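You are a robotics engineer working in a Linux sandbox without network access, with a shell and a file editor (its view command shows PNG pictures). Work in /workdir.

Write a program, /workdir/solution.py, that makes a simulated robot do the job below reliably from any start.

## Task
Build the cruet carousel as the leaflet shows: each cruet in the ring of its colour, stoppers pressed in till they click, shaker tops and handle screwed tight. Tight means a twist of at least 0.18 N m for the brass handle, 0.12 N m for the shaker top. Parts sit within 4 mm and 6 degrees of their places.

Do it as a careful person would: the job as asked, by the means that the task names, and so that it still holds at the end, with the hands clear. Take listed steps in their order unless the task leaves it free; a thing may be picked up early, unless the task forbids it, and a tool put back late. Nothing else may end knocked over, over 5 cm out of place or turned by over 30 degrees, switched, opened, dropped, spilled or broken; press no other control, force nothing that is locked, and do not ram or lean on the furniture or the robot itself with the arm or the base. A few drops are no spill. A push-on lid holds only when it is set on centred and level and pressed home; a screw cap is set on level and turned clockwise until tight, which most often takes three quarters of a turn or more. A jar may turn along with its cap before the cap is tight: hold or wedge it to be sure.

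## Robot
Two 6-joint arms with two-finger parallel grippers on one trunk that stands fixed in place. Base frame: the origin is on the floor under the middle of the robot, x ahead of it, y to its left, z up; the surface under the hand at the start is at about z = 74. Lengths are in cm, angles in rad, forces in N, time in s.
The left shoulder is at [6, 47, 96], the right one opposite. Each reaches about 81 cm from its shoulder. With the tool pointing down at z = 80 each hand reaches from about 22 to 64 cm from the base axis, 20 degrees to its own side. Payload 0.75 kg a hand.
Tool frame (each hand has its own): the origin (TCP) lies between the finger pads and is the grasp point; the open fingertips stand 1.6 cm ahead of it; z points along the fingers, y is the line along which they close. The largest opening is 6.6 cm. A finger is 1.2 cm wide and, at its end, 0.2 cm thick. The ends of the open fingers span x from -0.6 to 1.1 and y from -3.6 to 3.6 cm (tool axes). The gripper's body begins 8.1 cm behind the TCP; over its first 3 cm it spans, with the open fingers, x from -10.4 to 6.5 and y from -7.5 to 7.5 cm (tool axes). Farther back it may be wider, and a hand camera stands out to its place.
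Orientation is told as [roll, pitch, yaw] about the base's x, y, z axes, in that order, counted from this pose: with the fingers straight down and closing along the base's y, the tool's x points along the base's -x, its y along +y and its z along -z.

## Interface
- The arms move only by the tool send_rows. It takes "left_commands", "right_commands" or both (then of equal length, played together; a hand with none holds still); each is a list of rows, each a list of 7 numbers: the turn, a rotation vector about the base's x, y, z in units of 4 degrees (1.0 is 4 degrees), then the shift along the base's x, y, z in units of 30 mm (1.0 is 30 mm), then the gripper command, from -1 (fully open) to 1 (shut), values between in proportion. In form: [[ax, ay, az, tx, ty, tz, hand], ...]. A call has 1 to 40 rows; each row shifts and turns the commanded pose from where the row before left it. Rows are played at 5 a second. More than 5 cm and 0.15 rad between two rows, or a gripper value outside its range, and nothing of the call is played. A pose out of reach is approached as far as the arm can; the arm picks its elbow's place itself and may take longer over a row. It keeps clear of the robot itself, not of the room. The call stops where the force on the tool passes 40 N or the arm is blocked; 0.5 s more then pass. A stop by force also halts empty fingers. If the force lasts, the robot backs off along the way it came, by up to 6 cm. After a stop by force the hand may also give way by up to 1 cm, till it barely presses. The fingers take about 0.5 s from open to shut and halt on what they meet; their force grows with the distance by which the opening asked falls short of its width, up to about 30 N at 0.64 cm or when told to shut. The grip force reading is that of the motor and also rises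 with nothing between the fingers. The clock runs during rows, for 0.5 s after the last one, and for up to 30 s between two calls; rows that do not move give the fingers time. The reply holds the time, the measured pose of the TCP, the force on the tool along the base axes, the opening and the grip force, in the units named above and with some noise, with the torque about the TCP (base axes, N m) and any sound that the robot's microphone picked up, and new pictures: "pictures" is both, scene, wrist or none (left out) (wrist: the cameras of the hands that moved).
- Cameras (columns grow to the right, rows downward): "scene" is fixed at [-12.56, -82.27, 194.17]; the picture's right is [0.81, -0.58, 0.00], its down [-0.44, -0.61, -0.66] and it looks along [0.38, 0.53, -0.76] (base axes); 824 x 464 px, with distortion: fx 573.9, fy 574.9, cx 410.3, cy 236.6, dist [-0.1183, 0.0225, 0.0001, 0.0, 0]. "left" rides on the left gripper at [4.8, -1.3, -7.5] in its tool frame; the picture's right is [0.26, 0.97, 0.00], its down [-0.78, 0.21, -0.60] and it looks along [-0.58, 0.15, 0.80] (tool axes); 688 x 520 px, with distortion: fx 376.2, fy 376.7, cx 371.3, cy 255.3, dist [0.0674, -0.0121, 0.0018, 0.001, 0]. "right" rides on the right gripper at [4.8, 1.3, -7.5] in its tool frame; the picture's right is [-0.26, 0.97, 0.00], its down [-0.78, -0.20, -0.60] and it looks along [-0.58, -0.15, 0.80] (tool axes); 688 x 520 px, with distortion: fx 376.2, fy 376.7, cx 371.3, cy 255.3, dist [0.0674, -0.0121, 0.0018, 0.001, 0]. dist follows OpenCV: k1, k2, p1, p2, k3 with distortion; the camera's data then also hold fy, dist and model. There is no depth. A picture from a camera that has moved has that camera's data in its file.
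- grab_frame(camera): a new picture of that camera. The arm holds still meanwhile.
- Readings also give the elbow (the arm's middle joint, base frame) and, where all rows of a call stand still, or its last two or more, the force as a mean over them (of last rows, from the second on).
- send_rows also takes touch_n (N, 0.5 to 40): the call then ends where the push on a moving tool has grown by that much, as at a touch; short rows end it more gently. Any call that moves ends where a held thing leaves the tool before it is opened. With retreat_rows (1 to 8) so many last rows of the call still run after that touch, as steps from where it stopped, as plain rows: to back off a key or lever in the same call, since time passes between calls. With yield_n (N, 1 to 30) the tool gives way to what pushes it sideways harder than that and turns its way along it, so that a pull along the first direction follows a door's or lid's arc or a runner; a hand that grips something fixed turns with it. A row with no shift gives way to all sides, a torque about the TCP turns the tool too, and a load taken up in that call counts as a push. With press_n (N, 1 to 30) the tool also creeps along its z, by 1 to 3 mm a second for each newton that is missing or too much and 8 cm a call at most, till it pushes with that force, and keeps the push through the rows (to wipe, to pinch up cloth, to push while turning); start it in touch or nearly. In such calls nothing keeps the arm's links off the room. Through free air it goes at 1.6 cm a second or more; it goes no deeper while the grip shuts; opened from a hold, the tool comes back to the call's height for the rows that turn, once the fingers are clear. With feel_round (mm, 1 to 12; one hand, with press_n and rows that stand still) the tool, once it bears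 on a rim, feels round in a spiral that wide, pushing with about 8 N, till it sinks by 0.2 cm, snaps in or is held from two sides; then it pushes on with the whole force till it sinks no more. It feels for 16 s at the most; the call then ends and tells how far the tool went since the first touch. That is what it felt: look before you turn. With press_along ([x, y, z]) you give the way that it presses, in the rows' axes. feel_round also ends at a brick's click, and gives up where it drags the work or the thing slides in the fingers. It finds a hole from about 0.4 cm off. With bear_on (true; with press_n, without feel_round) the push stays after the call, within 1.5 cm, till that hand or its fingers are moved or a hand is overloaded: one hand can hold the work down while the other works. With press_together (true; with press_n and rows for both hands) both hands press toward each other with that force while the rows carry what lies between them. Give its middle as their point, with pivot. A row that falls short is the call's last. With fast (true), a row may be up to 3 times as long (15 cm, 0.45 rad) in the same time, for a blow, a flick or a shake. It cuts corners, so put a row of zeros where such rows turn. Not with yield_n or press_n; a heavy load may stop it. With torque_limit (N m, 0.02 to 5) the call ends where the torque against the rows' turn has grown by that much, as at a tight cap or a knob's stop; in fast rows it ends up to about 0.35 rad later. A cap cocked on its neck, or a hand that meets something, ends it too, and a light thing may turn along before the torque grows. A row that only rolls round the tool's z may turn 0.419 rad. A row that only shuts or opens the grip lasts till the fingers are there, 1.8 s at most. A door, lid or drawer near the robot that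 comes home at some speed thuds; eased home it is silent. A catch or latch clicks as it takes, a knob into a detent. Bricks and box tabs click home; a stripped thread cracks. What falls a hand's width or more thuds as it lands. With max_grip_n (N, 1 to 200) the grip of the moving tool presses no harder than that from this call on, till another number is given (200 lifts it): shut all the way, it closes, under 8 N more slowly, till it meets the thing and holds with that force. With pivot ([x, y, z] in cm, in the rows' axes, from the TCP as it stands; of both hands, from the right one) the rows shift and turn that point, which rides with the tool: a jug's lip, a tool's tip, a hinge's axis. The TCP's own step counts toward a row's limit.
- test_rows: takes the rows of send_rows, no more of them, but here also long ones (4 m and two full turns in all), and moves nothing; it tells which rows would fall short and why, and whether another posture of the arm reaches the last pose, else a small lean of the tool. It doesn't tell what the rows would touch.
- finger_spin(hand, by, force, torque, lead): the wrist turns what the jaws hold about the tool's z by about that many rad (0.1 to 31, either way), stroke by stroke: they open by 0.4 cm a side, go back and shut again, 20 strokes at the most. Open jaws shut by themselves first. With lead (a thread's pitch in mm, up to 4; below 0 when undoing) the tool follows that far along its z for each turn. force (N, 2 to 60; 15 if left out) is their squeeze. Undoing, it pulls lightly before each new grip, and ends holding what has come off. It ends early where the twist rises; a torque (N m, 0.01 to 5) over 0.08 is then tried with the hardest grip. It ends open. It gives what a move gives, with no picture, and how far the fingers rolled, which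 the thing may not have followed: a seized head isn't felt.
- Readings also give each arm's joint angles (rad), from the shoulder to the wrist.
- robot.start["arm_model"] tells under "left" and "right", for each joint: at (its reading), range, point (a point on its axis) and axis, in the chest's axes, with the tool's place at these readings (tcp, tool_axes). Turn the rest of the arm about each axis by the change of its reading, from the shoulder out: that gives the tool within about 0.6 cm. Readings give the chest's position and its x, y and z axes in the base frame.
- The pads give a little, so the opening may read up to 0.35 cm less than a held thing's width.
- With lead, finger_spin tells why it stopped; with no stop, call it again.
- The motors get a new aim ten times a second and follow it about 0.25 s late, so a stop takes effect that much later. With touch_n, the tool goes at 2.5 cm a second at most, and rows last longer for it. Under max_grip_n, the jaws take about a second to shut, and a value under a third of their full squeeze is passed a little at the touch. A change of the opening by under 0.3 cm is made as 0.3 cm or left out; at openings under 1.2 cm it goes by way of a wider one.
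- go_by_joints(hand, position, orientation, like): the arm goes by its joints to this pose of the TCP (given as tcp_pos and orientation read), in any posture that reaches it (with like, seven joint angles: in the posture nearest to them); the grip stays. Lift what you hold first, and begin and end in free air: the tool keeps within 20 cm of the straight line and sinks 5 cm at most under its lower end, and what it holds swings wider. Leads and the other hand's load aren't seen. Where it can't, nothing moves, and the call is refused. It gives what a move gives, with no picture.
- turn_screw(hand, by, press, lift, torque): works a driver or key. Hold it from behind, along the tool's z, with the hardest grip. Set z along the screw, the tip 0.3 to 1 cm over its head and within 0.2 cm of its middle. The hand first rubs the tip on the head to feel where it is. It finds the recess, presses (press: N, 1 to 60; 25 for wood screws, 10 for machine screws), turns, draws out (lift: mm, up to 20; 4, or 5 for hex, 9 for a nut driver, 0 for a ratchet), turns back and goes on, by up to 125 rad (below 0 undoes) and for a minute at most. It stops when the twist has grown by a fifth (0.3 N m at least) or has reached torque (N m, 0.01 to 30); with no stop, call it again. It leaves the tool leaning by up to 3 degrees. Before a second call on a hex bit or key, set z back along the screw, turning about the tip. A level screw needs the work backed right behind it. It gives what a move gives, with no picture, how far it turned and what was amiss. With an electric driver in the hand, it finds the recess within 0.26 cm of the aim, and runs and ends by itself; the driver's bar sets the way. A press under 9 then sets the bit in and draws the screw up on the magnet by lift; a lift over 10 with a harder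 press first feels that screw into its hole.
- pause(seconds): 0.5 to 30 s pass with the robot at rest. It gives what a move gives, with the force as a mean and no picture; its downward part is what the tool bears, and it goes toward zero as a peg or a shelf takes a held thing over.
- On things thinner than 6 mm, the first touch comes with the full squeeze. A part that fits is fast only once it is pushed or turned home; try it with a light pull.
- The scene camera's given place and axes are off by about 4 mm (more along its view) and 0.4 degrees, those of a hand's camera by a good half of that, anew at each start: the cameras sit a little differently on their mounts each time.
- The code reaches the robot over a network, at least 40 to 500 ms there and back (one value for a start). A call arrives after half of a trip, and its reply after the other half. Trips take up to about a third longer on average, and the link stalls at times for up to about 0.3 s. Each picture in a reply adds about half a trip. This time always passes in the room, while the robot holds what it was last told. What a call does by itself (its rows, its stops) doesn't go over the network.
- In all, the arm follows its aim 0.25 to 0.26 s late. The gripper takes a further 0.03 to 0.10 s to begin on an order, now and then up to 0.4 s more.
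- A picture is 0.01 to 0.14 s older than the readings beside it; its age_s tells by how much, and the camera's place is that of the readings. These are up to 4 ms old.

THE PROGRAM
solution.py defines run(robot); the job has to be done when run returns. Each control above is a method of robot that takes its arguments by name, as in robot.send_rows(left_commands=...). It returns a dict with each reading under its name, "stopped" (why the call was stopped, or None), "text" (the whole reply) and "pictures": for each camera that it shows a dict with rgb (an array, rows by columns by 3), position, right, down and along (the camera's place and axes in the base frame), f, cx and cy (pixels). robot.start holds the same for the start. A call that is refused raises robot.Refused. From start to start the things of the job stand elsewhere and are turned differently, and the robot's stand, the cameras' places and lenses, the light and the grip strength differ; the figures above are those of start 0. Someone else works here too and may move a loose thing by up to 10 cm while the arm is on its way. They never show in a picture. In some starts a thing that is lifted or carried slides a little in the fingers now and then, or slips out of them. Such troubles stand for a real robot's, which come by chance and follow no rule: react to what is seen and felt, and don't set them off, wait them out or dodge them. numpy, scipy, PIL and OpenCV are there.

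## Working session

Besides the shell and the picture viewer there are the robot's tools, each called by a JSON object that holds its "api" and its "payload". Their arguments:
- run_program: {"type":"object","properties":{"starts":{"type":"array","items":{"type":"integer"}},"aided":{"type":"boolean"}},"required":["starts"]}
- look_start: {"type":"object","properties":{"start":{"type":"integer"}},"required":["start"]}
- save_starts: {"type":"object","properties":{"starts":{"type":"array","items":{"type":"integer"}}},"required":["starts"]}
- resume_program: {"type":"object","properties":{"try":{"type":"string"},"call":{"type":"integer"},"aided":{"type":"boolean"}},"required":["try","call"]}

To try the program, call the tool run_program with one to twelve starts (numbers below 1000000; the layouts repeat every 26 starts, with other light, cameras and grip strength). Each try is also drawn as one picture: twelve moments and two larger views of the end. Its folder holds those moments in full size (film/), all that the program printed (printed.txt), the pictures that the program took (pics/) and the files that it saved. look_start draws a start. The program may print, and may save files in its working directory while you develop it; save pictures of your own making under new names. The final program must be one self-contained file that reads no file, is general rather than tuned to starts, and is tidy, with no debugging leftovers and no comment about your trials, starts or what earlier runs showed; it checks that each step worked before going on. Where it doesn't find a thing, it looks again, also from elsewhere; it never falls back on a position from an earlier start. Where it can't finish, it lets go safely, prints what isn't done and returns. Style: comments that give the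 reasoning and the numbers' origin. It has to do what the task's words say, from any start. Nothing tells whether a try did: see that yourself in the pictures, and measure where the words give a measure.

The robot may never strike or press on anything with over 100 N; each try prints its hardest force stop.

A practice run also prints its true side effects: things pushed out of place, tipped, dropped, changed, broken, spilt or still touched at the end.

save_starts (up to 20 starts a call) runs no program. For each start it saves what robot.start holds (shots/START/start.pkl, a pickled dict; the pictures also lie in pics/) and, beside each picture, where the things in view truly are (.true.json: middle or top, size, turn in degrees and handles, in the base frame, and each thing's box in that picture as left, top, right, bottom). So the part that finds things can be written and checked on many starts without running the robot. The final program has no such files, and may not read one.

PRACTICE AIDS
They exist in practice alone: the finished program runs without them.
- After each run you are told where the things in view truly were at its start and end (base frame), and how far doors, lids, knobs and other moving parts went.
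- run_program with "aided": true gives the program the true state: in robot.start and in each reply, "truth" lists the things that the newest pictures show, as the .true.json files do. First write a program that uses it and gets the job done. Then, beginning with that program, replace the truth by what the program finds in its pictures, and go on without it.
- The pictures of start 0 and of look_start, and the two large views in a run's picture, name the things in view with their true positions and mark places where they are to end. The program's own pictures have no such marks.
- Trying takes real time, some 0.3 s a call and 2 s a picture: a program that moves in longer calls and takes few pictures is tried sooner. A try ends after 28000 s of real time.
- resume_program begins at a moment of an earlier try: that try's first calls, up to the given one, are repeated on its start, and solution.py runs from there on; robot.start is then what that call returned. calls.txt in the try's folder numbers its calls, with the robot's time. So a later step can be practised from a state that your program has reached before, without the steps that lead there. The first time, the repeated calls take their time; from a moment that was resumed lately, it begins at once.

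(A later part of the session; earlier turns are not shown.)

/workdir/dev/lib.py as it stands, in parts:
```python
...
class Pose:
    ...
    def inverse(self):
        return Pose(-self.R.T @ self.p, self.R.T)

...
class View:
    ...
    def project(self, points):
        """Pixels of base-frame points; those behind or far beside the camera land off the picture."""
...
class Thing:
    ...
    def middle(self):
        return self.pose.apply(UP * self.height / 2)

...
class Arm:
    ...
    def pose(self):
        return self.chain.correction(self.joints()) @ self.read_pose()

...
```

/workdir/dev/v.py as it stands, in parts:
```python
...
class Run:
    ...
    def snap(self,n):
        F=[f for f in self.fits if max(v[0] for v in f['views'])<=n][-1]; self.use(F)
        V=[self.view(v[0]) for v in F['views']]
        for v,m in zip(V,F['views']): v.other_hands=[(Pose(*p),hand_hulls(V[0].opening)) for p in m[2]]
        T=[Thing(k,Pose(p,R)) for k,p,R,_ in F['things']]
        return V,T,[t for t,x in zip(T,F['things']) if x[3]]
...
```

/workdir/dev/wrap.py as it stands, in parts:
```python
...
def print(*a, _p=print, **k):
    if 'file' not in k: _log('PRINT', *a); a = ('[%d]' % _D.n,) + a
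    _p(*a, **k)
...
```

{"api": "run_program", "payload": {"starts": [0,24,9,19,10,20,5,4,18,1], "aided": true}}

```text
start 0: the program ran to its end; ended at 2018 s after 1186 calls; force stops 0; side effects: none; picture: runs/026_start0/film.png
truly, at the start (base frame, cm): carousel foot middle [45.5, -11.8, 78.6], turned 74.0 degrees; ball cage middle [53.6, -49.0, 75.4], turned -90.0 degrees; steel ball middle [31.0, 28.3, 75.5], turned -91.0 degrees; steel ball middle [30.9, 23.7, 75.5], turned -91.0 degrees; steel ball middle [30.8, 19.1, 75.5], turned -91.0 degrees; steel ball middle [34.8, 26.9, 75.5], turned -64.0 degrees; steel ball middle [30.7, 9.9, 75.5], turned -91.0 degrees; steel ball middle [30.6, 5.3, 75.5], turned -91.0 degrees; bamboo platter middle [47.7, 12.8, 76.1], turned -91.0 degrees; brass collar middle [41.7, 27.2, 74.9], turned -39.0 degrees; soy bottle middle [56.0, -31.3, 78.3], turned -126.0 degrees; vinegar bottle middle [57.3, -37.7, 78.3], turned -90.0 degrees; chilli pot middle [49.3, -30.3, 76.9], turned -90.0 degrees; chilli pot lid middle [33.0, -30.2, 75.9], turned -89.0 degrees; salt shaker middle [49.3, -37.7, 77.5], turned -90.0 degrees; pepper shaker middle [41.0, -30.3, 77.5], turned -90.0 degrees
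truly, at the end (base frame, cm): carousel foot middle [32.8, -8.9, 78.6], turned 85.0 degrees; bamboo platter middle [32.8, -8.9, 79.2], turned -106.0 degrees; brass collar middle [41.7, 27.2, 74.9], turned -39.0 degrees; soy bottle middle [56.0, -31.3, 78.3], turned -126.0 degrees; vinegar bottle middle [57.3, -37.7, 78.3], turned -90.0 degrees; chilli pot middle [49.3, -30.3, 76.9], turned -90.0 degrees; chilli pot lid middle [33.0, -30.2, 75.9], turned -89.0 degrees; salt shaker middle [49.3, -37.7, 77.5], turned -90.0 degrees; pepper shaker middle [41.0, -30.3, 77.5], turned -90.0 degrees; brass handle middle [48.8, 28.3, 77.6], turned 10.0 degrees; bottle stopper middle [31.9, -38.3, 75.7], turned -108.0 degrees; bottle stopper middle [36.0, -35.5, 75.7], turned -89.0 degrees; shaker top middle [38.5, -50.6, 75.3], turned -27.0 degrees; shaker top middle [41.6, -39.0, 75.3], turned 162.0 degrees; bearing tray middle [44.3, 16.6, 74.6], turned -91.0 degrees; cruet tray middle [44.8, -41.5, 74.6], turned -90.0 degrees
[85] Looking again, since the cage slipped out of the hand.
[111] Looking again, since the fingers missed the cage.
[124] Looking again, since the cage is not where it was.
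[354] Looking again, since the platter does not show in its seat.
[417] Looking again, since the carousel can't be found.
[479] Looking again, since the carousel can't be found.
[541] Looking again, since the carousel can't be found.
[603] Looking again, since the carousel can't be found.
[665] Looking again, since the carousel can't be found.
[727] Looking again, since the carousel can't be found.
[788] Looking again, since the carousel can't be found.
[850] Looking again, since the carousel can't be found.
[912] Looking again, since the carousel can't be found.
[974] Looking again, since the carousel can't be found.
[1036] Looking again, since the carousel can't be found.
[1098] Looking again, since the carousel can't be found.
[1160] Looking again, since the carousel can't be found.
[1186] wrapper stop

start 24: the program ran to its end; ended at 1956 s after 1220 calls; force stops 0; side effects: none; picture: runs/026_start24/film.png
truly, at the start (base frame, cm): carousel foot middle [38.5, 2.1, 78.6], turned 27.0 degrees; ball cage middle [53.6, -34.0, 75.4], turned -90.0 degrees; steel ball middle [46.4, 40.1, 75.5], turned 8.0 degrees; steel ball middle [38.2, 41.6, 75.5], turned 149.0 degrees; steel ball middle [31.3, 33.8, 75.5], turned -90.0 degrees; steel ball middle [35.1, 32.6, 75.5], turned -20.0 degrees; steel ball middle [31.3, 24.6, 75.5], turned -90.0 degrees; steel ball middle [31.3, 20.0, 75.5], turned -90.0 degrees; bamboo platter middle [48.3, 27.7, 76.1], turned -90.0 degrees; brass collar middle [44.1, 44.2, 74.9], turned -170.0 degrees; soy bottle middle [57.2, -16.3, 78.3], turned 20.0 degrees; vinegar bottle middle [55.9, -23.7, 78.3], turned -30.0 degrees; chilli pot middle [49.3, -15.3, 76.9], turned -90.0 degrees; chilli pot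 lid middle [41.0, -22.7, 75.9], turned -90.0 degrees; salt shaker middle [49.3, -22.7, 77.5], turned -90.0 degrees; pepper shaker middle [43.0, -13.6, 77.5], turned -102.0 degrees
truly, at the end (base frame, cm): carousel foot middle [31.9, -1.1, 78.6], turned 21.0 degrees; bamboo platter middle [31.9, -1.1, 79.2], turned -135.0 degrees; brass collar middle [44.1, 44.2, 74.9], turned -170.0 degrees; soy bottle middle [57.2, -16.3, 78.3], turned 20.0 degrees; vinegar bottle middle [55.9, -23.7, 78.3], turned -30.0 degrees; chilli pot middle [49.3, -15.3, 76.9], turned -90.0 degrees; chilli pot lid middle [41.0, -22.7, 75.9], turned -90.0 degrees; salt shaker middle [49.3, -22.7, 77.5], turned -90.0 degrees; pepper shaker middle [43.0, -13.6, 77.5], turned -102.0 degrees; brass handle middle [53.3, 42.1, 77.6], turned 119.0 degrees; bottle stopper middle [36.1, -13.5, 75.7], turned 21.0 degrees; bottle stopper middle [39.7, -40.7, 75.7], turned -171.0 degrees; shaker top middle [38.0, -35.8, 75.3], turned -20.0 degrees; shaker top middle [30.7, -27.7, 75.3], turned 142.0 degrees; cruet tray middle [44.8, -26.5, 74.6], turned -90.0 degrees; bearing tray middle [44.8, 31.5, 74.6], turned -90.0 degrees
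[56] Looking again, since the carousel is not where it was.
[282] Looking again, since the platter does not show in its seat.
[347] Looking again, since the carousel can't be found.
[412] Looking again, since the carousel can't be found.
[475] Looking again, since the carousel can't be found.
[539] Looking again, since the carousel can't be found.
[603] Looking again, since the carousel can't be found.
[666] Looking again, since the carousel can't be found.
[730] Looking again, since the carousel can't be found.
[794] Looking again, since the carousel can't be found.
[858] Looking again, since the carousel can't be found.
[923] Looking again, since the carousel can't be found.
[982] Looking again, since the carousel can't be found.
[1040] Looking again, since the carousel can't be found.
[1104] Looking again, since the carousel can't be found.
[1168] Looking again, since the carousel can't be found.
[1220] wrapper stop

start 9: the program ran to its end; ended at 721 s after 362 calls; force stops 0; side effects: none; picture: runs/026_start9/film.png
truly, at the start (base frame, cm): carousel foot middle [57.4, -5.2, 78.6], turned -170.0 degrees; ball cage middle [68.6, -44.0, 75.4], turned -90.0 degrees; steel ball middle [46.3, 33.0, 75.5], turned -90.0 degrees; steel ball middle [50.3, 22.1, 75.5], turned -49.0 degrees; steel ball middle [46.3, 23.8, 75.5], turned -90.0 degrees; steel ball middle [46.3, 19.2, 75.5], turned -90.0 degrees; steel ball middle [46.3, 14.6, 75.5], turned -90.0 degrees; steel ball middle [46.3, 10.0, 75.5], turned -90.0 degrees; bamboo platter middle [63.3, 17.7, 76.1], turned -90.0 degrees; brass collar middle [61.2, 34.1, 74.9], turned 150.0 degrees; soy bottle middle [71.6, -27.2, 78.3], turned -2.0 degrees; vinegar bottle middle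 [72.3, -32.7, 78.3], turned -90.0 degrees; chilli pot middle [63.0, -23.4, 76.9], turned 42.0 degrees; chilli pot lid middle [53.2, -33.6, 75.9], turned 160.0 degrees; salt shaker middle [53.3, -48.4, 77.5], turned 32.0 degrees; pepper shaker middle [56.0, -25.3, 77.5], turned -90.0 degrees
truly, at the end (base frame, cm): carousel foot middle [50.5, -6.7, 78.6], turned -174.0 degrees; ball cage middle [50.5, -6.7, 76.5], turned -45.0 degrees; steel ball middle [50.3, 22.1, 75.5], turned -49.0 degrees; steel ball middle [46.3, 23.8, 75.5], turned -90.0 degrees; steel ball middle [46.3, 19.2, 75.5], turned -90.0 degrees; steel ball middle [51.6, -2.2, 76.6], turned -125.0 degrees; steel ball middle [47.3, -3.5, 76.6], turned -90.0 degrees; bamboo platter middle [63.3, 17.7, 76.1], turned -90.0 degrees; brass collar middle [61.2, 34.1, 74.9], turned 150.0 degrees; soy bottle middle [71.6, -27.2, 78.3], turned -2.0 degrees; vinegar bottle middle [72.3, -32.7, 78.3], turned -90.0 degrees; chilli pot middle [63.0, -23.4, 76.9], turned 42.0 degrees; chilli pot lid middle [53.2, -33.6, 75.9], turned 160.0 degrees; salt shaker middle [53.3, -48.4, 77.5], turned 32.0 degrees; pepper shaker middle [56.0, -25.3, 77.5], turned -90.0 degrees; brass handle middle [56.3, 30.6, 77.6], turned 81.0 degrees
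[120] Looking again, since the ball is not where it was.
[162] Looking again, since the ball is not where it was.
[182] Looking again, since the ball is not where it was.
[203] Looking again, since the ball is not where it was.
[224] Looking again, since the ball is not where it was.
[244] Looking again, since the ball is not where it was.
[264] Looking again, since the ball is not where it was.
[285] Looking again, since the ball is not where it was.
[306] Looking again, since the ball is not where it was.
[326] Looking again, since the ball is not where it was.
[346] Looking again, since the ball is not where it was.
[362] Not done: mount a ball; mount a ball; mount a ball; mount a ball; mount a platter; mount a collar; mount a handle; mount a soy; mount a vinegar; mount a chilli; mount a salt; mount a pepper; mount a lid; mount a stopper; mount a stopper; mount a top; mount a top.

start 19: the program ran to its end; ended at 2129 s after 1114 calls; force stops 0; side effects: none; picture: runs/026_start19/film.png
truly, at the start (base frame, cm): carousel foot middle [59.0, -5.0, 78.6], turned -91.0 degrees; ball cage middle [58.9, -39.8, 75.4], turned 5.0 degrees; steel ball middle [41.3, 38.0, 75.5], turned -90.0 degrees; steel ball middle [45.4, 34.1, 75.5], turned -32.0 degrees; steel ball middle [41.3, 28.8, 75.5], turned -90.0 degrees; steel ball middle [41.3, 24.2, 75.5], turned -90.0 degrees; steel ball middle [41.3, 19.6, 75.5], turned -90.0 degrees; steel ball middle [41.3, 15.0, 75.5], turned -90.0 degrees; bamboo platter middle [58.3, 22.7, 76.1], turned -90.0 degrees; brass collar middle [52.6, 39.3, 74.9], turned 4.0 degrees; soy bottle middle [66.3, -20.3, 78.3], turned -89.0 degrees; vinegar bottle middle [66.5, -26.6, 78.3], turned 125.0 degrees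; chilli pot middle [58.3, -20.5, 76.9], turned -89.0 degrees; chilli pot lid middle [50.2, -28.1, 75.9], turned -89.0 degrees; salt shaker middle [58.5, -27.9, 77.5], turned -89.0 degrees; pepper shaker middle [52.1, -20.5, 77.5], turned 97.0 degrees
truly, at the end (base frame, cm): carousel foot middle [44.7, -2.7, 78.6], turned -115.0 degrees; bamboo platter middle [44.6, -2.6, 79.2], turned -105.0 degrees; brass collar middle [52.6, 39.3, 74.9], turned 4.0 degrees; vinegar bottle middle [66.5, -26.6, 78.3], turned 125.0 degrees; chilli pot middle [58.3, -20.5, 76.9], turned -89.0 degrees; chilli pot lid middle [50.2, -28.1, 75.9], turned -89.0 degrees; salt shaker middle [58.5, -27.9, 77.5], turned -89.0 degrees; pepper shaker middle [52.1, -20.5, 77.5], turned 97.0 degrees; brass handle middle [67.8, 37.9, 77.6], turned -59.0 degrees; bottle stopper middle [38.3, -23.5, 75.7], turned -139.0 degrees; bottle stopper middle [43.5, -24.7, 75.7], turned -6.0 degrees; shaker top middle [41.8, -40.7, 75.3], turned -13.0 degrees; shaker top middle [47.2, -40.3, 75.3], turned 98.0 degrees; cruet tray middle [54.1, -31.8, 74.6], turned -89.0 degrees; bearing tray middle [54.8, 26.5, 74.6], turned -90.0 degrees; green towel middle [83.7, -35.8, 76.4], its own corners [[76.3, -27.8, 75.2], [80.3, -34.5, 74.3], [90.3, -44.9, 79.9], [78.9, -28.3, 76.2]], 24% lying open
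[278] Looking again, since the platter does not show in its seat.
[343] Looking again, since the carousel can't be found.
[407] Looking again, since the carousel can't be found.
[471] Looking again, since the carousel can't be found.
[535] Looking again, since the carousel can't be found.
[599] Looking again, since the carousel can't be found.
[663] Looking again, since the carousel can't be found.
[727] Looking again, since the carousel can't be found.
[792] Looking again, since the carousel can't be found.
[857] Looking again, since the carousel can't be found.
[921] Looking again, since the carousel can't be found.
[985] Looking again, since the carousel can't be found.
[1050] Looking again, since the carousel can't be found.
[1114] Looking again, since the carousel can't be found.
[1114] wrapper stop

start 10: the program ran to its end; ended at 1927 s after 1279 calls; force stops 0; side effects: none; picture: runs/026_start10/film.png
truly, at the start (base frame, cm): carousel foot middle [50.2, 7.5, 78.6], turned -17.0 degrees; ball cage middle [58.6, -29.0, 75.4], turned -90.0 degrees; steel ball middle [36.3, 48.0, 75.5], turned -90.0 degrees; steel ball middle [40.7, 42.6, 75.5], turned 55.0 degrees; steel ball middle [40.9, 35.7, 75.5], turned 118.0 degrees; steel ball middle [36.3, 34.2, 75.5], turned -90.0 degrees; steel ball middle [36.3, 29.6, 75.5], turned -90.0 degrees; steel ball middle [36.3, 25.0, 75.5], turned -90.0 degrees; bamboo platter middle [53.3, 32.7, 76.1], turned -90.0 degrees; brass collar middle [64.5, 49.2, 74.9], turned -174.0 degrees; soy bottle middle [62.3, -10.3, 78.3], turned -90.0 degrees; vinegar bottle middle [62.3, -17.7, 78.3], turned -90.0 degrees; chilli pot middle [54.3, -10.3, 76.9], turned -90.0 degrees; chilli pot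 lid middle [46.9, -17.0, 75.9], turned 43.0 degrees; salt shaker middle [54.3, -17.7, 77.5], turned -90.0 degrees; pepper shaker middle [46.0, -10.3, 77.5], turned -90.0 degrees
truly, at the end (base frame, cm): carousel foot middle [41.2, 5.9, 78.6], turned -13.0 degrees; bamboo platter middle [41.1, 6.0, 79.2], turned -135.0 degrees; brass collar middle [64.5, 49.2, 74.9], turned -173.0 degrees; soy bottle middle [62.3, -10.3, 78.3], turned -90.0 degrees; vinegar bottle middle [62.3, -17.7, 78.3], turned -90.0 degrees; chilli pot middle [54.3, -10.3, 76.9], turned -90.0 degrees; chilli pot lid middle [46.9, -17.0, 75.9], turned 43.0 degrees; salt shaker middle [54.3, -17.7, 77.5], turned -90.0 degrees; pepper shaker middle [46.0, -10.3, 77.5], turned -90.0 degrees; brass handle middle [51.8, 49.3, 77.6], turned -64.0 degrees; bottle stopper middle [36.2, -14.1, 75.7], turned -45.0 degrees; bottle stopper middle [30.4, -17.4, 75.1], turned 93.0 degrees; shaker top middle [48.0, -28.2, 75.3], turned -10.0 degrees; shaker top middle [41.0, -27.9, 75.3], turned 46.0 degrees; cruet tray middle [49.8, -21.5, 74.6], turned -90.0 degrees; bearing tray middle [49.8, 36.5, 74.6], turned -90.0 degrees
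[268] Looking again, since the platter does not show in its seat.
[330] Looking again, since the carousel can't be found.
[391] Looking again, since the carousel can't be found.
[452] Looking again, since the carousel can't be found.
[513] Looking again, since the carousel can't be found.
[574] Looking again, since the carousel can't be found.
[635] Looking again, since the carousel can't be found.
[696] Looking again, since the carousel can't be found.
[757] Looking again, since the carousel can't be found.
[818] Looking again, since the carousel can't be found.
[879] Looking again, since the carousel can't be found.
[940] Looking again, since the carousel can't be found.
[1001] Looking again, since the carousel can't be found.
[1062] Looking again, since the carousel can't be found.
[1123] Looking again, since the carousel can't be found.
[1184] Looking again, since the carousel can't be found.
[1245] Looking again, since the carousel can't be found.
[1279] wrapper stop

start 20: the program ran to its end; ended at 1972 s after 1185 calls; force stops 0; side effects: none; picture: runs/026_start20/film.png
truly, at the start (base frame, cm): carousel foot middle [53.3, -12.6, 78.6], turned -83.0 degrees; ball cage middle [54.2, -48.5, 75.4], turned -178.0 degrees; steel ball middle [36.3, 28.0, 75.5], turned -90.0 degrees; steel ball middle [40.9, 20.5, 75.5], turned 74.0 degrees; steel ball middle [36.3, 18.8, 75.5], turned -90.0 degrees; steel ball middle [40.0, 26.3, 75.5], turned -68.0 degrees; steel ball middle [36.3, 9.6, 75.5], turned -90.0 degrees; steel ball middle [36.3, 5.0, 75.5], turned -90.0 degrees; bamboo platter middle [53.3, 12.7, 76.1], turned -90.0 degrees; brass collar middle [56.5, 29.2, 74.9], turned -95.0 degrees; soy bottle middle [62.3,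 -30.3, 78.3], turned -90.0 degrees; vinegar bottle middle [53.7, -36.0, 78.3], turned 32.0 degrees; chilli pot middle [51.3, -28.9, 76.9], turned 170.0 degrees; chilli pot lid middle [46.9, -35.4, 75.9], turned 4.0 degrees; salt shaker middle [44.0, -53.1, 77.5], turned 2.0 degrees; pepper shaker middle [43.1, -29.2, 77.5], turned -150.0 degrees
truly, at the end (base frame, cm): carousel foot middle [40.5, -11.8, 78.6], turned -87.0 degrees; bamboo platter middle [40.4, -11.8, 79.2], turned -150.0 degrees; brass collar middle [56.5, 29.2, 74.9], turned -95.0 degrees; soy bottle middle [62.3, -30.3, 78.3], turned -90.0 degrees; vinegar bottle middle [53.7, -36.0, 78.3], turned 32.0 degrees; chilli pot middle [51.3, -28.9, 76.9], turned 170.0 degrees; chilli pot lid middle [46.9, -35.4, 75.9], turned 4.0 degrees; pepper shaker middle [43.1, -29.2, 77.5], turned -150.0 degrees; brass handle middle [49.9, 29.0, 77.6], turned -38.0 degrees; bottle stopper middle [34.3, -31.3, 75.7], turned 152.0 degrees; bottle stopper middle [30.5, -36.0, 75.1], turned 90.0 degrees; shaker top middle [38.5, -51.3, 75.3], turned -88.0 degrees; bearing tray middle [49.8, 16.5, 74.6], turned -90.0 degrees; cruet tray middle [49.8, -41.5, 74.6], turned -90.0 degrees
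[142] Looking again, since the ball is not where it was.
[209] Looking again, since the carousel is not where it was.
[242] Looking again, since the ball is not where it was.
[262] Looking again, since the ball is not where it was.
[373] Looking again, since the platter does not show in its seat.
[436] Looking again, since the carousel can't be found.
[498] Looking again, since the carousel can't be found.
[560] Looking again, since the carousel can't be found.
[622] Looking again, since the carousel can't be found.
[684] Looking again, since the carousel can't be found.
[746] Looking again, since the carousel can't be found.
[807] Looking again, since the carousel can't be found.
[868] Looking again, since the carousel can't be found.
[930] Looking again, since the carousel can't be found.
[991] Looking again, since the carousel can't be found.
[1052] Looking again, since the carousel can't be found.
[1114] Looking again, since the carousel can't be found.
[1176] Looking again, since the carousel can't be found.
[1185] wrapper stop

start 5: the program ran to its end; ended at 2023 s after 1191 calls; force stops 0; side effects: none; picture: runs/026_start5/film.png
truly, at the start (base frame, cm): carousel foot middle [53.8, 1.1, 78.6], turned -78.0 degrees; ball cage middle [63.6, -34.0, 75.4], turned -90.0 degrees; steel ball middle [41.3, 43.0, 75.5], turned -90.0 degrees; steel ball middle [41.3, 38.4, 75.5], turned -90.0 degrees; steel ball middle [41.3, 33.8, 75.5], turned -90.0 degrees; steel ball middle [45.0, 31.5, 75.5], turned -55.0 degrees; steel ball middle [41.3, 24.6, 75.5], turned -90.0 degrees; steel ball middle [41.3, 20.0, 75.5], turned -90.0 degrees; bamboo platter middle [58.3, 27.7, 76.1], turned -90.0 degrees; brass collar middle [57.8,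 43.2, 74.9], turned -25.0 degrees; soy bottle middle [57.7, -15.0, 78.3], turned 85.0 degrees; vinegar bottle middle [67.3, -22.7, 78.3], turned -90.0 degrees; chilli pot middle [47.9, -39.3, 76.9], turned 95.0 degrees; chilli pot lid middle [44.2, -18.0, 75.9], turned -68.0 degrees; salt shaker middle [57.7, -22.7, 77.5], turned -13.0 degrees; pepper shaker middle [51.0, -15.3, 77.5], turned -90.0 degrees
truly, at the end (base frame, cm): carousel foot middle [42.2, -1.7, 78.6], turned -74.0 degrees; bamboo platter middle [42.2, -1.7, 79.2], turned -120.0 degrees; brass collar middle [57.8, 43.2, 74.9], turned -25.0 degrees; soy bottle middle [57.7, -15.0, 78.3], turned 85.0 degrees; vinegar bottle middle [67.3, -22.7, 78.3], turned -90.0 degrees; chilli pot middle [47.9, -39.3, 76.9], turned 95.0 degrees; chilli pot lid middle [44.2, -18.0, 75.9], turned -68.0 degrees; salt shaker middle [57.7, -22.7, 77.5], turned -13.0 degrees; pepper shaker middle [51.0, -15.3, 77.5], turned -90.0 degrees; brass handle middle [63.6, 43.7, 77.6], turned -118.0 degrees; bottle stopper middle [69.0, -17.3, 75.7], turned 1.0 degrees; bottle stopper middle [63.8, -14.4, 75.7], turned -49.0 degrees; shaker top middle [46.5, -27.7, 75.3], turned 78.0 degrees; shaker top middle [40.2, -36.1, 75.3], turned -64.0 degrees; bearing tray middle [54.8, 31.5, 74.6], turned -90.0 degrees; cruet tray middle [54.8, -26.5, 74.6], turned -90.0 degrees
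[280] Looking again, since the platter does not show in its seat.
[345] Looking again, since the carousel can't be found.
[409] Looking again, since the carousel can't be found.
[473] Looking again, since the carousel can't be found.
[537] Looking again, since the carousel can't be found.
[601] Looking again, since the carousel can't be found.
[665] Looking again, since the carousel can't be found.
[729] Looking again, since the carousel can't be found.
[793] Looking again, since the carousel can't be found.
[858] Looking again, since the carousel can't be found.
[922] Looking again, since the carousel can't be found.
[986] Looking again, since the carousel can't be found.
[1050] Looking again, since the carousel can't be found.
[1114] Looking again, since the carousel can't be found.
[1178] Looking again, since the carousel can't be found.
[1191] wrapper stop

start 4: the program ran to its end; ended at 500 s after 238 calls; force stops 0; side effects: none; picture: runs/026_start4/film.png
truly, at the start (base frame, cm): carousel foot middle [49.3, -8.3, 78.6], turned -3.0 degrees; ball cage middle [61.8, -44.0, 75.4], turned 166.0 degrees; steel ball middle [45.5, 33.1, 75.5], turned 99.0 degrees; steel ball middle [46.1, 22.8, 75.5], turned 12.0 degrees; steel ball middle [44.6, 27.8, 75.5], turned 17.0 degrees; steel ball middle [41.3, 19.2, 75.5], turned -90.0 degrees; steel ball middle [41.3, 14.6, 75.5], turned -90.0 degrees; steel ball middle [41.3, 10.0, 75.5], turned -90.0 degrees; bamboo platter middle [58.3, 17.7, 76.1], turned -90.0 degrees; brass collar middle [66.6, 34.0, 74.9], turned -111.0 degrees; soy bottle middle [65.1, -23.5, 78.3], turned -86.0 degrees; vinegar bottle middle [65.0, -31.8, 78.3], turned 3.0 degrees; chilli pot middle [57.9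, -23.9, 76.9], turned 87.0 degrees; chilli pot lid middle [49.3, -32.0, 75.9], turned -86.0 degrees; salt shaker middle [57.7, -32.2, 77.5], turned -29.0 degrees; pepper shaker middle [48.8, -24.6, 77.5], turned -86.0 degrees
truly, at the end (base frame, cm): carousel foot middle [49.3, -8.3, 78.6], turned -3.0 degrees; ball cage middle [61.8, -44.0, 75.4], turned 166.0 degrees; steel ball middle [45.5, 33.1, 75.5], turned 99.0 degrees; steel ball middle [44.6, 27.8, 75.5], turned 17.0 degrees; steel ball middle [41.3, 19.2, 75.5], turned -90.0 degrees; steel ball middle [41.3, 14.6, 75.5], turned -90.0 degrees; steel ball middle [41.3, 10.0, 75.5], turned -90.0 degrees; bamboo platter middle [58.3, 17.7, 76.1], turned -90.0 degrees; brass collar middle [66.6, 34.0, 74.9], turned -111.0 degrees; soy bottle middle [49.9, -43.9, 78.3], turned 63.0 degrees; vinegar bottle middle [65.1, -31.8, 78.3], turned 3.0 degrees; chilli pot middle [58.0, -23.8, 76.9], turned 91.0 degrees; chilli pot lid middle [49.3, -32.0, 75.9], turned -86.0 degrees; salt shaker middle [57.7, -32.2, 77.5], turned -29.0 degrees; pepper shaker middle [48.8, -24.6, 77.5], turned -86.0 degrees; brass handle middle [52.4, 31.0, 77.6], turned -95.0 degrees
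[54] topple chilli! 0 Trouble('the chilli is not where it was')
[66] UP chilli! 1
[112] UP soy 2
[127] topple top! 0 Trouble('the top is not where it was')
[141] topple top! 1 Trouble('the top is not where it was')
[199] topple top! 2 Trouble('the top is not where it was')
[226] topple top! 3 Trouble('the top is not where it was')
[238] UP top! 4
[238] wrapper stop

start 18: the program ran to its end; ended at 639 s after 350 calls; force stops 0; side effects: none; picture: runs/026_start18/film.png
truly, at the start (base frame, cm): carousel foot middle [43.4, 8.5, 78.6], turned 92.0 degrees; ball cage middle [53.6, -29.0, 75.4], turned -90.0 degrees; steel ball middle [36.5, 48.6, 75.5], turned -152.0 degrees; steel ball middle [31.3, 43.4, 75.5], turned -90.0 degrees; steel ball middle [35.9, 43.4, 75.5], turned -80.0 degrees; steel ball middle [35.3, 38.2, 75.5], turned 158.0 degrees; steel ball middle [31.3, 29.6, 75.5], turned -90.0 degrees; steel ball middle [31.3, 25.0, 75.5], turned -90.0 degrees; bamboo platter middle [48.3, 32.7, 76.1], turned -90.0 degrees; brass collar middle [50.8, 49.4, 74.9], turned -61.0 degrees; soy bottle middle [57.3, -10.3, 78.3], turned -90.0 degrees; vinegar bottle middle [57.3, -17.7, 78.3], turned -90.0 degrees; chilli pot middle [49.3, -10.3, 76.9], turned -90.0 degrees; chilli pot lid middle [41.0, -17.7, 75.9], turned -90.0 degrees; salt shaker middle [49.3, -17.7, 77.5], turned -90.0 degrees; pepper shaker middle [43.0, -9.9, 77.5], turned 141.0 degrees
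truly, at the end (base frame, cm): carousel foot middle [43.4, 8.5, 78.6], turned 92.0 degrees; ball cage middle [53.6, -29.0, 75.4], turned -90.0 degrees; steel ball middle [36.5, 48.6, 75.5], turned -152.0 degrees; steel ball middle [31.3, 43.4, 75.5], turned -90.0 degrees; steel ball middle [35.9, 43.4, 75.5], turned -80.0 degrees; steel ball middle [35.3, 38.2, 75.5], turned 158.0 degrees; steel ball middle [31.3, 29.6, 75.5], turned -90.0 degrees; steel ball middle [31.3, 25.0, 75.5], turned -90.0 degrees; bamboo platter middle [48.3, 32.7, 76.1], turned -90.0 degrees; brass collar middle [50.8, 49.4, 74.9], turned -61.0 degrees; soy bottle middle [57.3, -10.3, 78.3], turned -90.0 degrees; vinegar bottle middle [48.6, -18.2, 78.3], turned -112.0 degrees; chilli pot middle [49.3, -10.3, 76.9], turned -90.0 degrees; chilli pot lid middle [41.0, -17.7, 75.9], turned -90.0 degrees; salt shaker middle [36.2, -23.4, 77.5], turned -3.0 degrees; pepper shaker middle [43.0, -9.9, 77.5], turned 141.0 degrees
[132] UP salt! 3
[178] UP handle 2
[224] topple stopper 2 Trouble('the stopper is not where it was')
[236] UP stopper 3
[266] topple vinegar! 0 Trouble('the vinegar is not where it was')
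[280] topple vinegar! 1 Trouble('the vinegar is not where it was')
[294] topple vinegar! 2 Trouble('the vinegar is not where it was')
[308] topple vinegar! 3 Trouble('the vinegar is not where it was')
[322] topple vinegar! 4 Trouble('the vinegar is not where it was')
[336] topple vinegar! 5 Trouble('the vinegar is not where it was')
[350] topple vinegar! 6 Trouble('the vinegar is not where it was')
[350] wrapper stop

start 1: the program ran to its end; ended at 350 s after 178 calls; force stops 0; side effects: none; picture: runs/026_start1/film.png
truly, at the start (base frame, cm): carousel foot middle [36.4, -3.1, 78.6], turned 101.0 degrees; ball cage middle [48.6, -39.0, 75.4], turned -90.0 degrees; steel ball middle [33.0, 38.5, 75.5], turned 161.0 degrees; steel ball middle [28.9, 33.7, 75.5], turned -120.0 degrees; steel ball middle [26.3, 28.8, 75.5], turned -90.0 degrees; steel ball middle [26.3, 24.2, 75.5], turned -90.0 degrees; steel ball middle [26.3, 19.6, 75.5], turned -90.0 degrees; steel ball middle [26.3, 15.0, 75.5], turned -90.0 degrees; bamboo platter middle [43.3, 22.7, 76.1], turned -90.0 degrees; brass collar middle [39.4, 38.8, 74.9], turned -94.0 degrees; soy bottle middle [51.9, -27.0, 78.3], turned 170.0 degrees; vinegar bottle middle [37.8, -43.1, 78.3], turned 108.0 degrees; chilli pot middle [44.3, -20.3, 76.9], turned -90.0 degrees; chilli pot lid middle [38.9, -28.9, 75.9], turned -105.0 degrees; salt shaker middle [45.1, -28.9, 77.5], turned 72.0 degrees; pepper shaker middle [37.8, -18.7, 77.5], turned 8.0 degrees
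truly, at the end (base frame, cm): carousel foot middle [36.4, -3.1, 78.6], turned 101.0 degrees; ball cage middle [48.6, -39.0, 75.4], turned -90.0 degrees; steel ball middle [33.0, 38.5, 75.5], turned 161.0 degrees; steel ball middle [28.9, 33.7, 75.5], turned -120.0 degrees; steel ball middle [26.3, 28.8, 75.5], turned -90.0 degrees; steel ball middle [26.3, 24.2, 75.5], turned -90.0 degrees; steel ball middle [26.3, 19.6, 75.5], turned -90.0 degrees; steel ball middle [26.3, 15.0, 75.5], turned -90.0 degrees; bamboo platter middle [43.3, 22.7, 76.1], turned -90.0 degrees; brass collar middle [39.4, 38.8, 74.9], turned -94.0 degrees; soy bottle middle [51.9, -27.0, 78.3], turned 170.0 degrees; vinegar bottle middle [37.8, -43.1, 78.3], turned 108.0 degrees; chilli pot middle [36.9, -22.3, 76.9], turned -151.0 degrees; chilli pot lid middle [38.9, -28.9, 75.9], turned -105.0 degrees; salt shaker middle [45.1, -28.9, 77.5], turned 72.0 degrees; pepper shaker middle [30.9, -26.3, 77.5], turned -40.0 degrees
[94] topple pepper 1 Trouble('the pepper is not where it was')
[106] UP pepper 2
[108] topple stopper! 0 Trouble('the stopper is not where it was')
[120] UP stopper! 1
[166] UP chilli 2
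[178] UP lid 1
[178] wrapper stop
```

```bash
cd /workdir; for x in 9:120 9:162 20:142 20:242 20:262 20:209 24:56 4:54 4:127 4:141 4:199 18:224 18:266 18:280 1:94 1:108 0:85 0:111 0:124; do s=${x%:*}; n=${x#*:}; echo "--$x"; grep -B4 -E "^ *$n .*PRINT" runs/026_start$s/log.txt | grep -v PRINT | cut -c1-170 | sed 's/  */ /g'; done
```

```text
--9:120
 118 235.9 >mount ball[46.03 14.63 74.5 ] seat[51.39 -2.23 75.55] plan(1.42 l 0.45)
 118 235.9 >pick ball[46.03 14.63 74.5 ] plan(1.42 l 0.45)
 120 241.9 fit ball 0.00 [0.3 0.5 0. ]
 120 241.9 >miss ball[46.06 14.68 74.5 ]
--9:162
 160 314.5 >mount ball[46.05 19.25 74.5 ] seat[45.7 -7.8 75.55] plan(1.27 l 0.60)
 160 314.5 >pick ball[46.05 19.25 74.5 ] plan(1.27 l 0.60)
 162 322.5 fit ball 0.00 [0. 0. 0.]
 162 322.5 >miss ball[46.05 19.25 74.5 ]
--20:142
 140 275.1 >mount ball[36.5 18.5 74.5] seat[43.72 -8.64 75.55] plan(1.37 l 0.45)
 140 275.1 >pick ball[36.5 18.5 74.5] plan(1.37 l 0.45)
 142 282.2 fit ball 0.00 [0. 0. 0.]
 142 282.2 >miss ball[36.5 18.5 74.5]
--20:242
 240 444.5 >mount ball[40.21 25.93 74.5 ] seat[ 36.17 -13.13 75.55] plan(1.42 l 0.45)
 240 444.5 >pick ball[40.21 25.93 74.5 ] plan(1.42 l 0.45)
 242 452.2 fit ball 0.00 [0. 0. 0.]
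 242 452.2 >miss ball[40.21 25.93 74.5 ]
--20:262
 260 481.8 >mount ball[40.17 26.23 74.5 ] seat[ 36.1 -13.04 75.55] plan(1.43 l 0.45)
 260 481.8 >pick ball[40.17 26.23 74.5 ] plan(1.43 l 0.45)
 262 489.0 fit ball 0.03 [ 0.4 -0.8 0. ]
 262 489.0 >miss ball[40.21 26.14 74.5 ]
--20:209
 203 389.2 .shut w 2.69 grip 31.6
 204 391.2 >let_go R
 209 395.6 fit foot 0.40 cage 0.09 ball -0.02 ball -0.00 ball -0.05 [-0. 0.1 0.6]
 209 395.6 fit foot 0.39 cage 0.10 ball 0.00 ball -0.07 ball -0.05 [-0.2 0.2 0.5]
--24:56
 52 84.7 >hover_over L foot[38.74 1.78 74. ] [[38.89 1.52 77.72]/0.15 [33.75 -0.76 77.72]/0.15] 2.80
 53 105.1 .watch R[ 38.01 -18.07 91.77]/0.55
 56 107.7 fit foot 0.07 [ 0. 0.1 -0.1]
 56 107.7 fit foot 0.07 [-0.1 0. -0.1]
--4:54
 52 99.0 lay plan(1.97 r 0.79)
 52 99.0 >pick chilli[ 58.03 -23.7 74.5 ] plan(1.97 r 0.79)
 54 131.0 fit chil 0.43 [-0.4 1. 0. ]
 54 131.0 >miss chilli[ 57.99 -23.68 74.5 ]
--4:127
 123 269.2 .push R miss [0.2 0.8 3.3] F [-10. -1.8 14.3] z 77.32
 123 269.2 >let_go R
 127 273.6 fit top 0.22 [-0.2 -1. 0. ]
 127 273.6 >miss top[ 44.93 -37.01 76.16]/90deg
--4:141
 139 296.7 >set_up top[ 43.49 -38.05 76.16]/90deg
 139 296.7 >pick top[ 43.49 -38.05 76.16]/90deg plan(2.30 r 1.57)
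 141 305.1 fit top 0.20 [ 0.8 -0.2 0. ]
 141 305.1 >miss top[ 44.05 -38.31 76.16]/90deg
--4:199
 195 421.5 .push R miss [-1.1 1.9 3.6] F [-2.5 -0.2 9.4] z 77.27
 195 421.5 >let_go R
 199 425.9 fit top 0.18 [-0.2 -0.5 0. ]
 199 425.9 >miss top[ 44.67 -38.52 76.16]/90deg
--18:224
 220 398.1 .push R miss [0.2 1. 1.8] F [-6.2 -1.1 10.1] z 76.73
 220 398.1 >let_go R
 224 401.8 fit stop 0.22 [-0.4 1.1 0. ]
 224 401.8 >miss stopper[ 38.36 -29.9 74.5 ]
--18:266
 262 472.5 .push R miss [0.8 2.3 3. ] F [-8.5 -3.3 8.3] z 78.60
 262 472.5 >let_go R
 266 477.0 fit vine 0.20 [-0.5 -2.1 0. ]
 266 477.0 >miss vinegar[ 49.06 -17.64 82.12]/180deg
--18:280
 278 496.0 >set_up vinegar[ 49.13 -17.55 82.12]/180deg
 278 496.0 >pick vinegar[ 49.13 -17.55 82.12]/180deg plan(1.13 r 2.06)
 280 504.9 fit vine 0.20 [-0. -1.3 0. ]
 280 504.9 >miss vinegar[ 49.05 -17.67 82.12]/180deg
--1:94
 90 193.7 .push R miss [-1.8 0.1 1.3] F [-3.8 -1.1 8.4] z 77.10
 90 193.7 >let_go R
 94 198.4 fit pepp 0.59 [ 0.2 -0.3 0. ]
 94 198.4 >miss pepper[ 31.66 -26.42 74.5 ]
--1:108
 106 217.3 lay plan(1.85 r 0.91)
 106 217.3 >pick stopper[ 53.47 -19.9 74.5 ] plan(1.85 r 0.91)
 108 223.8 fit stop 0.00 [0. 0. 0.]
 108 223.8 >miss stopper[ 53.47 -19.9 74.5 ]
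--0:85
 81 164.2 .shut w 2.74 grip 30.2
 82 165.3 >insert R seat[32.87 -8.68 75.55] .
 83 168.9 .watch L[28.39 10.58 96.35]/0.54
 84 171.1 !! stopped in row 6 (right hand): the held thing left the tool; the commanded pose is now the measured one
--0:111
 108 208.2 .push R miss [ 0.8 -1.1 1.7] F [ 1.8 -0.2 2.4] z 79.25
 109 209.6 .push R miss [ 0.5 -0.9 1.6] F [-0.5 -0.3 2.5] z 77.55
 110 210.8 .push R miss [ 0.4 -0.7 2.4] F [ 0.5 -0.7 3. ] z 77.25
 111 211.9 .shut w 0.00 grip 23.9
--0:124
 122 226.7 >mount cage[ 53.7 -48.81 74.5 ] seat[32.85 -8.67 75.55] plan(2.48 r 0.00)
 122 226.7 >pick cage[ 53.7 -48.81 74.5 ] plan(2.48 r 0.00)
 124 230.7 fit cage 0.06 [-0.3 0. 0. ]
 124 230.7 >miss cage[ 53.68 -48.81 74.5 ]
```

```bash
cd /workdir/dev; python v.py 0 026.9:120 026.20:142 026.4:54,127 026.18:266 026.1:108
```

```text
(no output)
```

View /workdir/v/a.png

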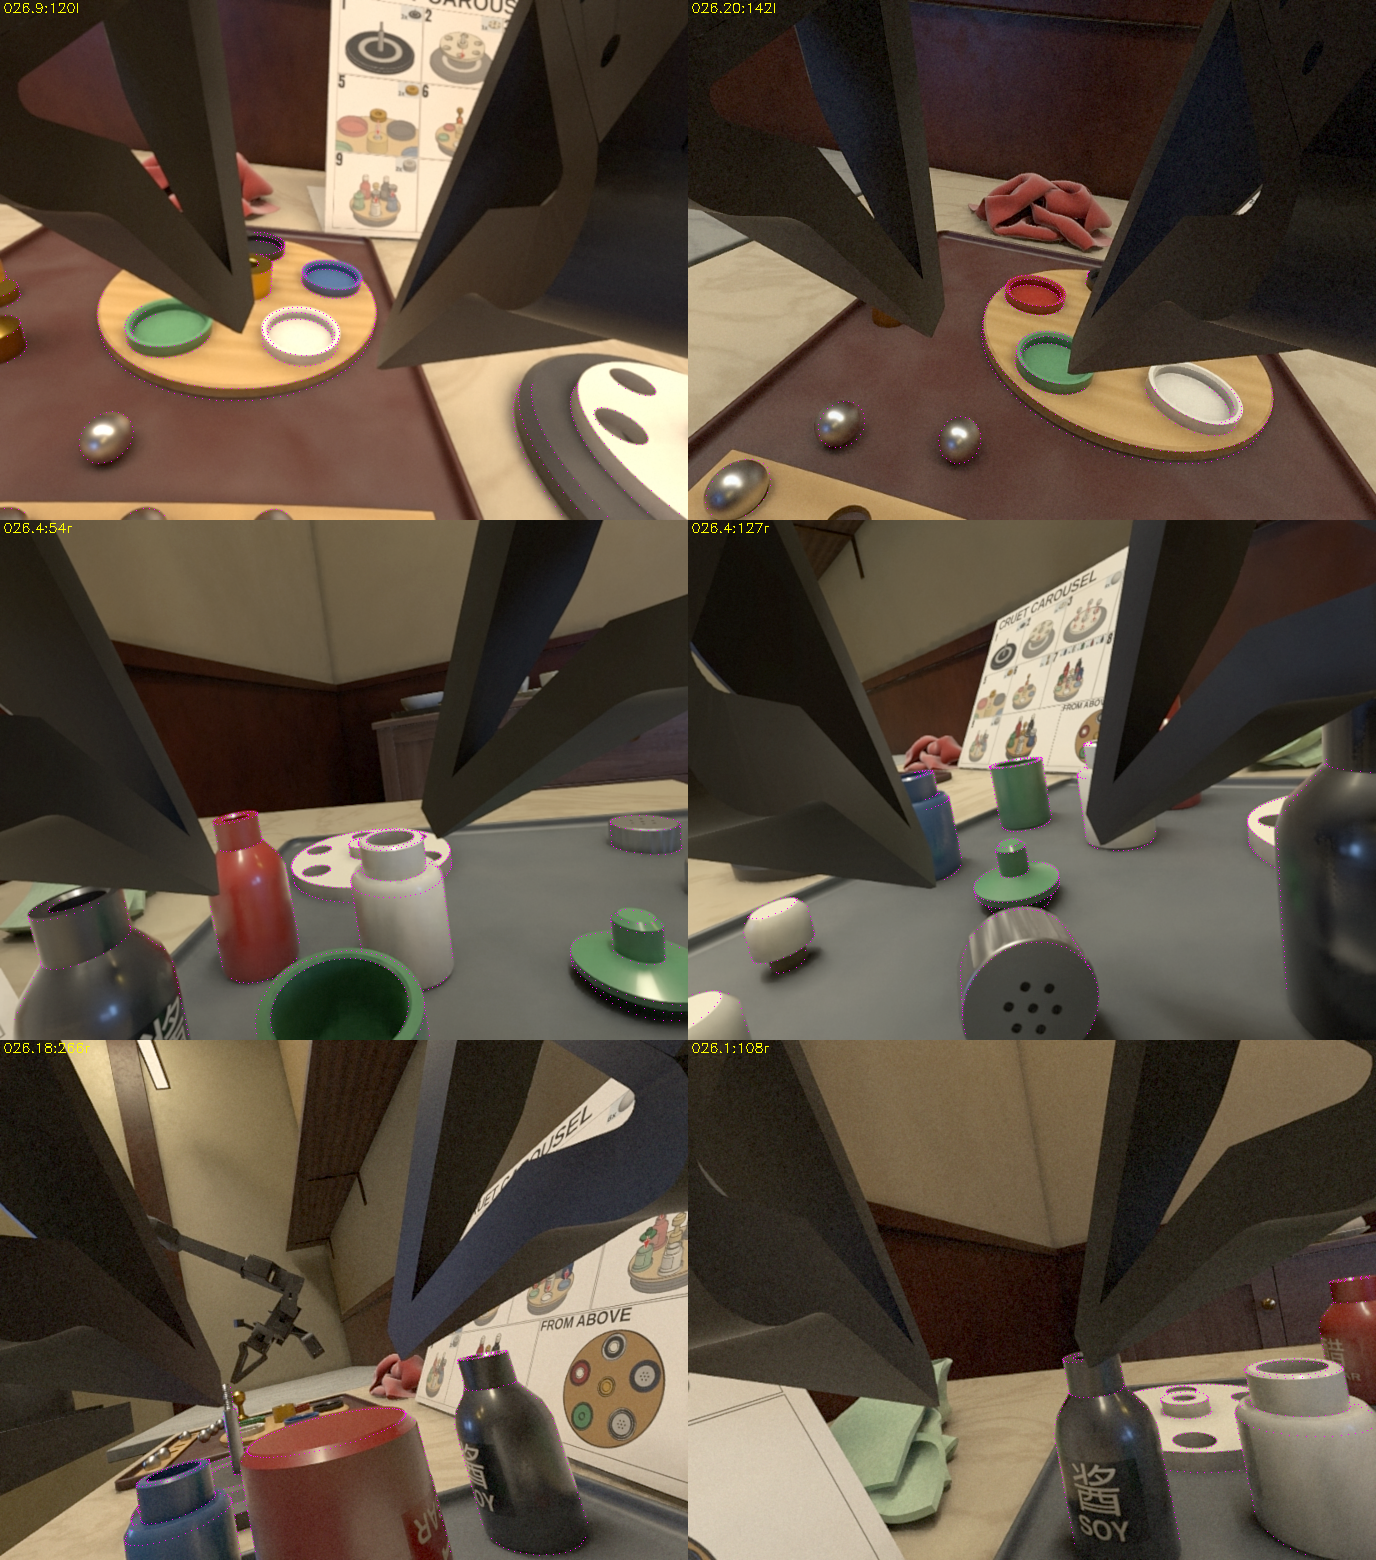

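```bash
cd /workdir/dev; cat ../start0/pics/000_left.json | tr -d ' \n' | cut -c1-600; echo; cat > /tmp/q.py <<'EOF'
from v import *
R=Run('026_start9'); V,T,L=R.snap(120); v=V[0]
print(v.tool.p,v.tool.R,v.pose.p,v.pose.R,v.tool.inverse().R@v.pose.R,L[0].pose.p,v.project(L[0].middle()),sep='\n')
EOF
PYTHONPATH=. python /tmp/q.py; python v.py 0 026.20:209 026.24:56 026.1:94 026.18:224
```

```text
{"position":[28.41,10.81,105.79],"right":[-0.2532,0.9673,0.0157],"down":[0.7828,0.1953,0.5908],"along":[0.5684,0.1618,-0.8066],"f":376.2,"cx":371.3,"cy":255.3,"fy":376.7,"dist":[0.0674,-0.0121,0.0018,0.001,0],"model":"radial","age_s":0.054}
Traceback (most recent call last):
  File "/tmp/q.py", line 1, in <module>
    from v import *
  File "/workdir/dev/v.py", line 1, in <module>
    from tools import *
  File "/workdir/dev/tools.py", line 2, in <module>
    from lib import *
  File "/workdir/dev/lib.py", line 4, in <module>
    import cv2
ModuleNotFoundError: No module named 'cv2'
```

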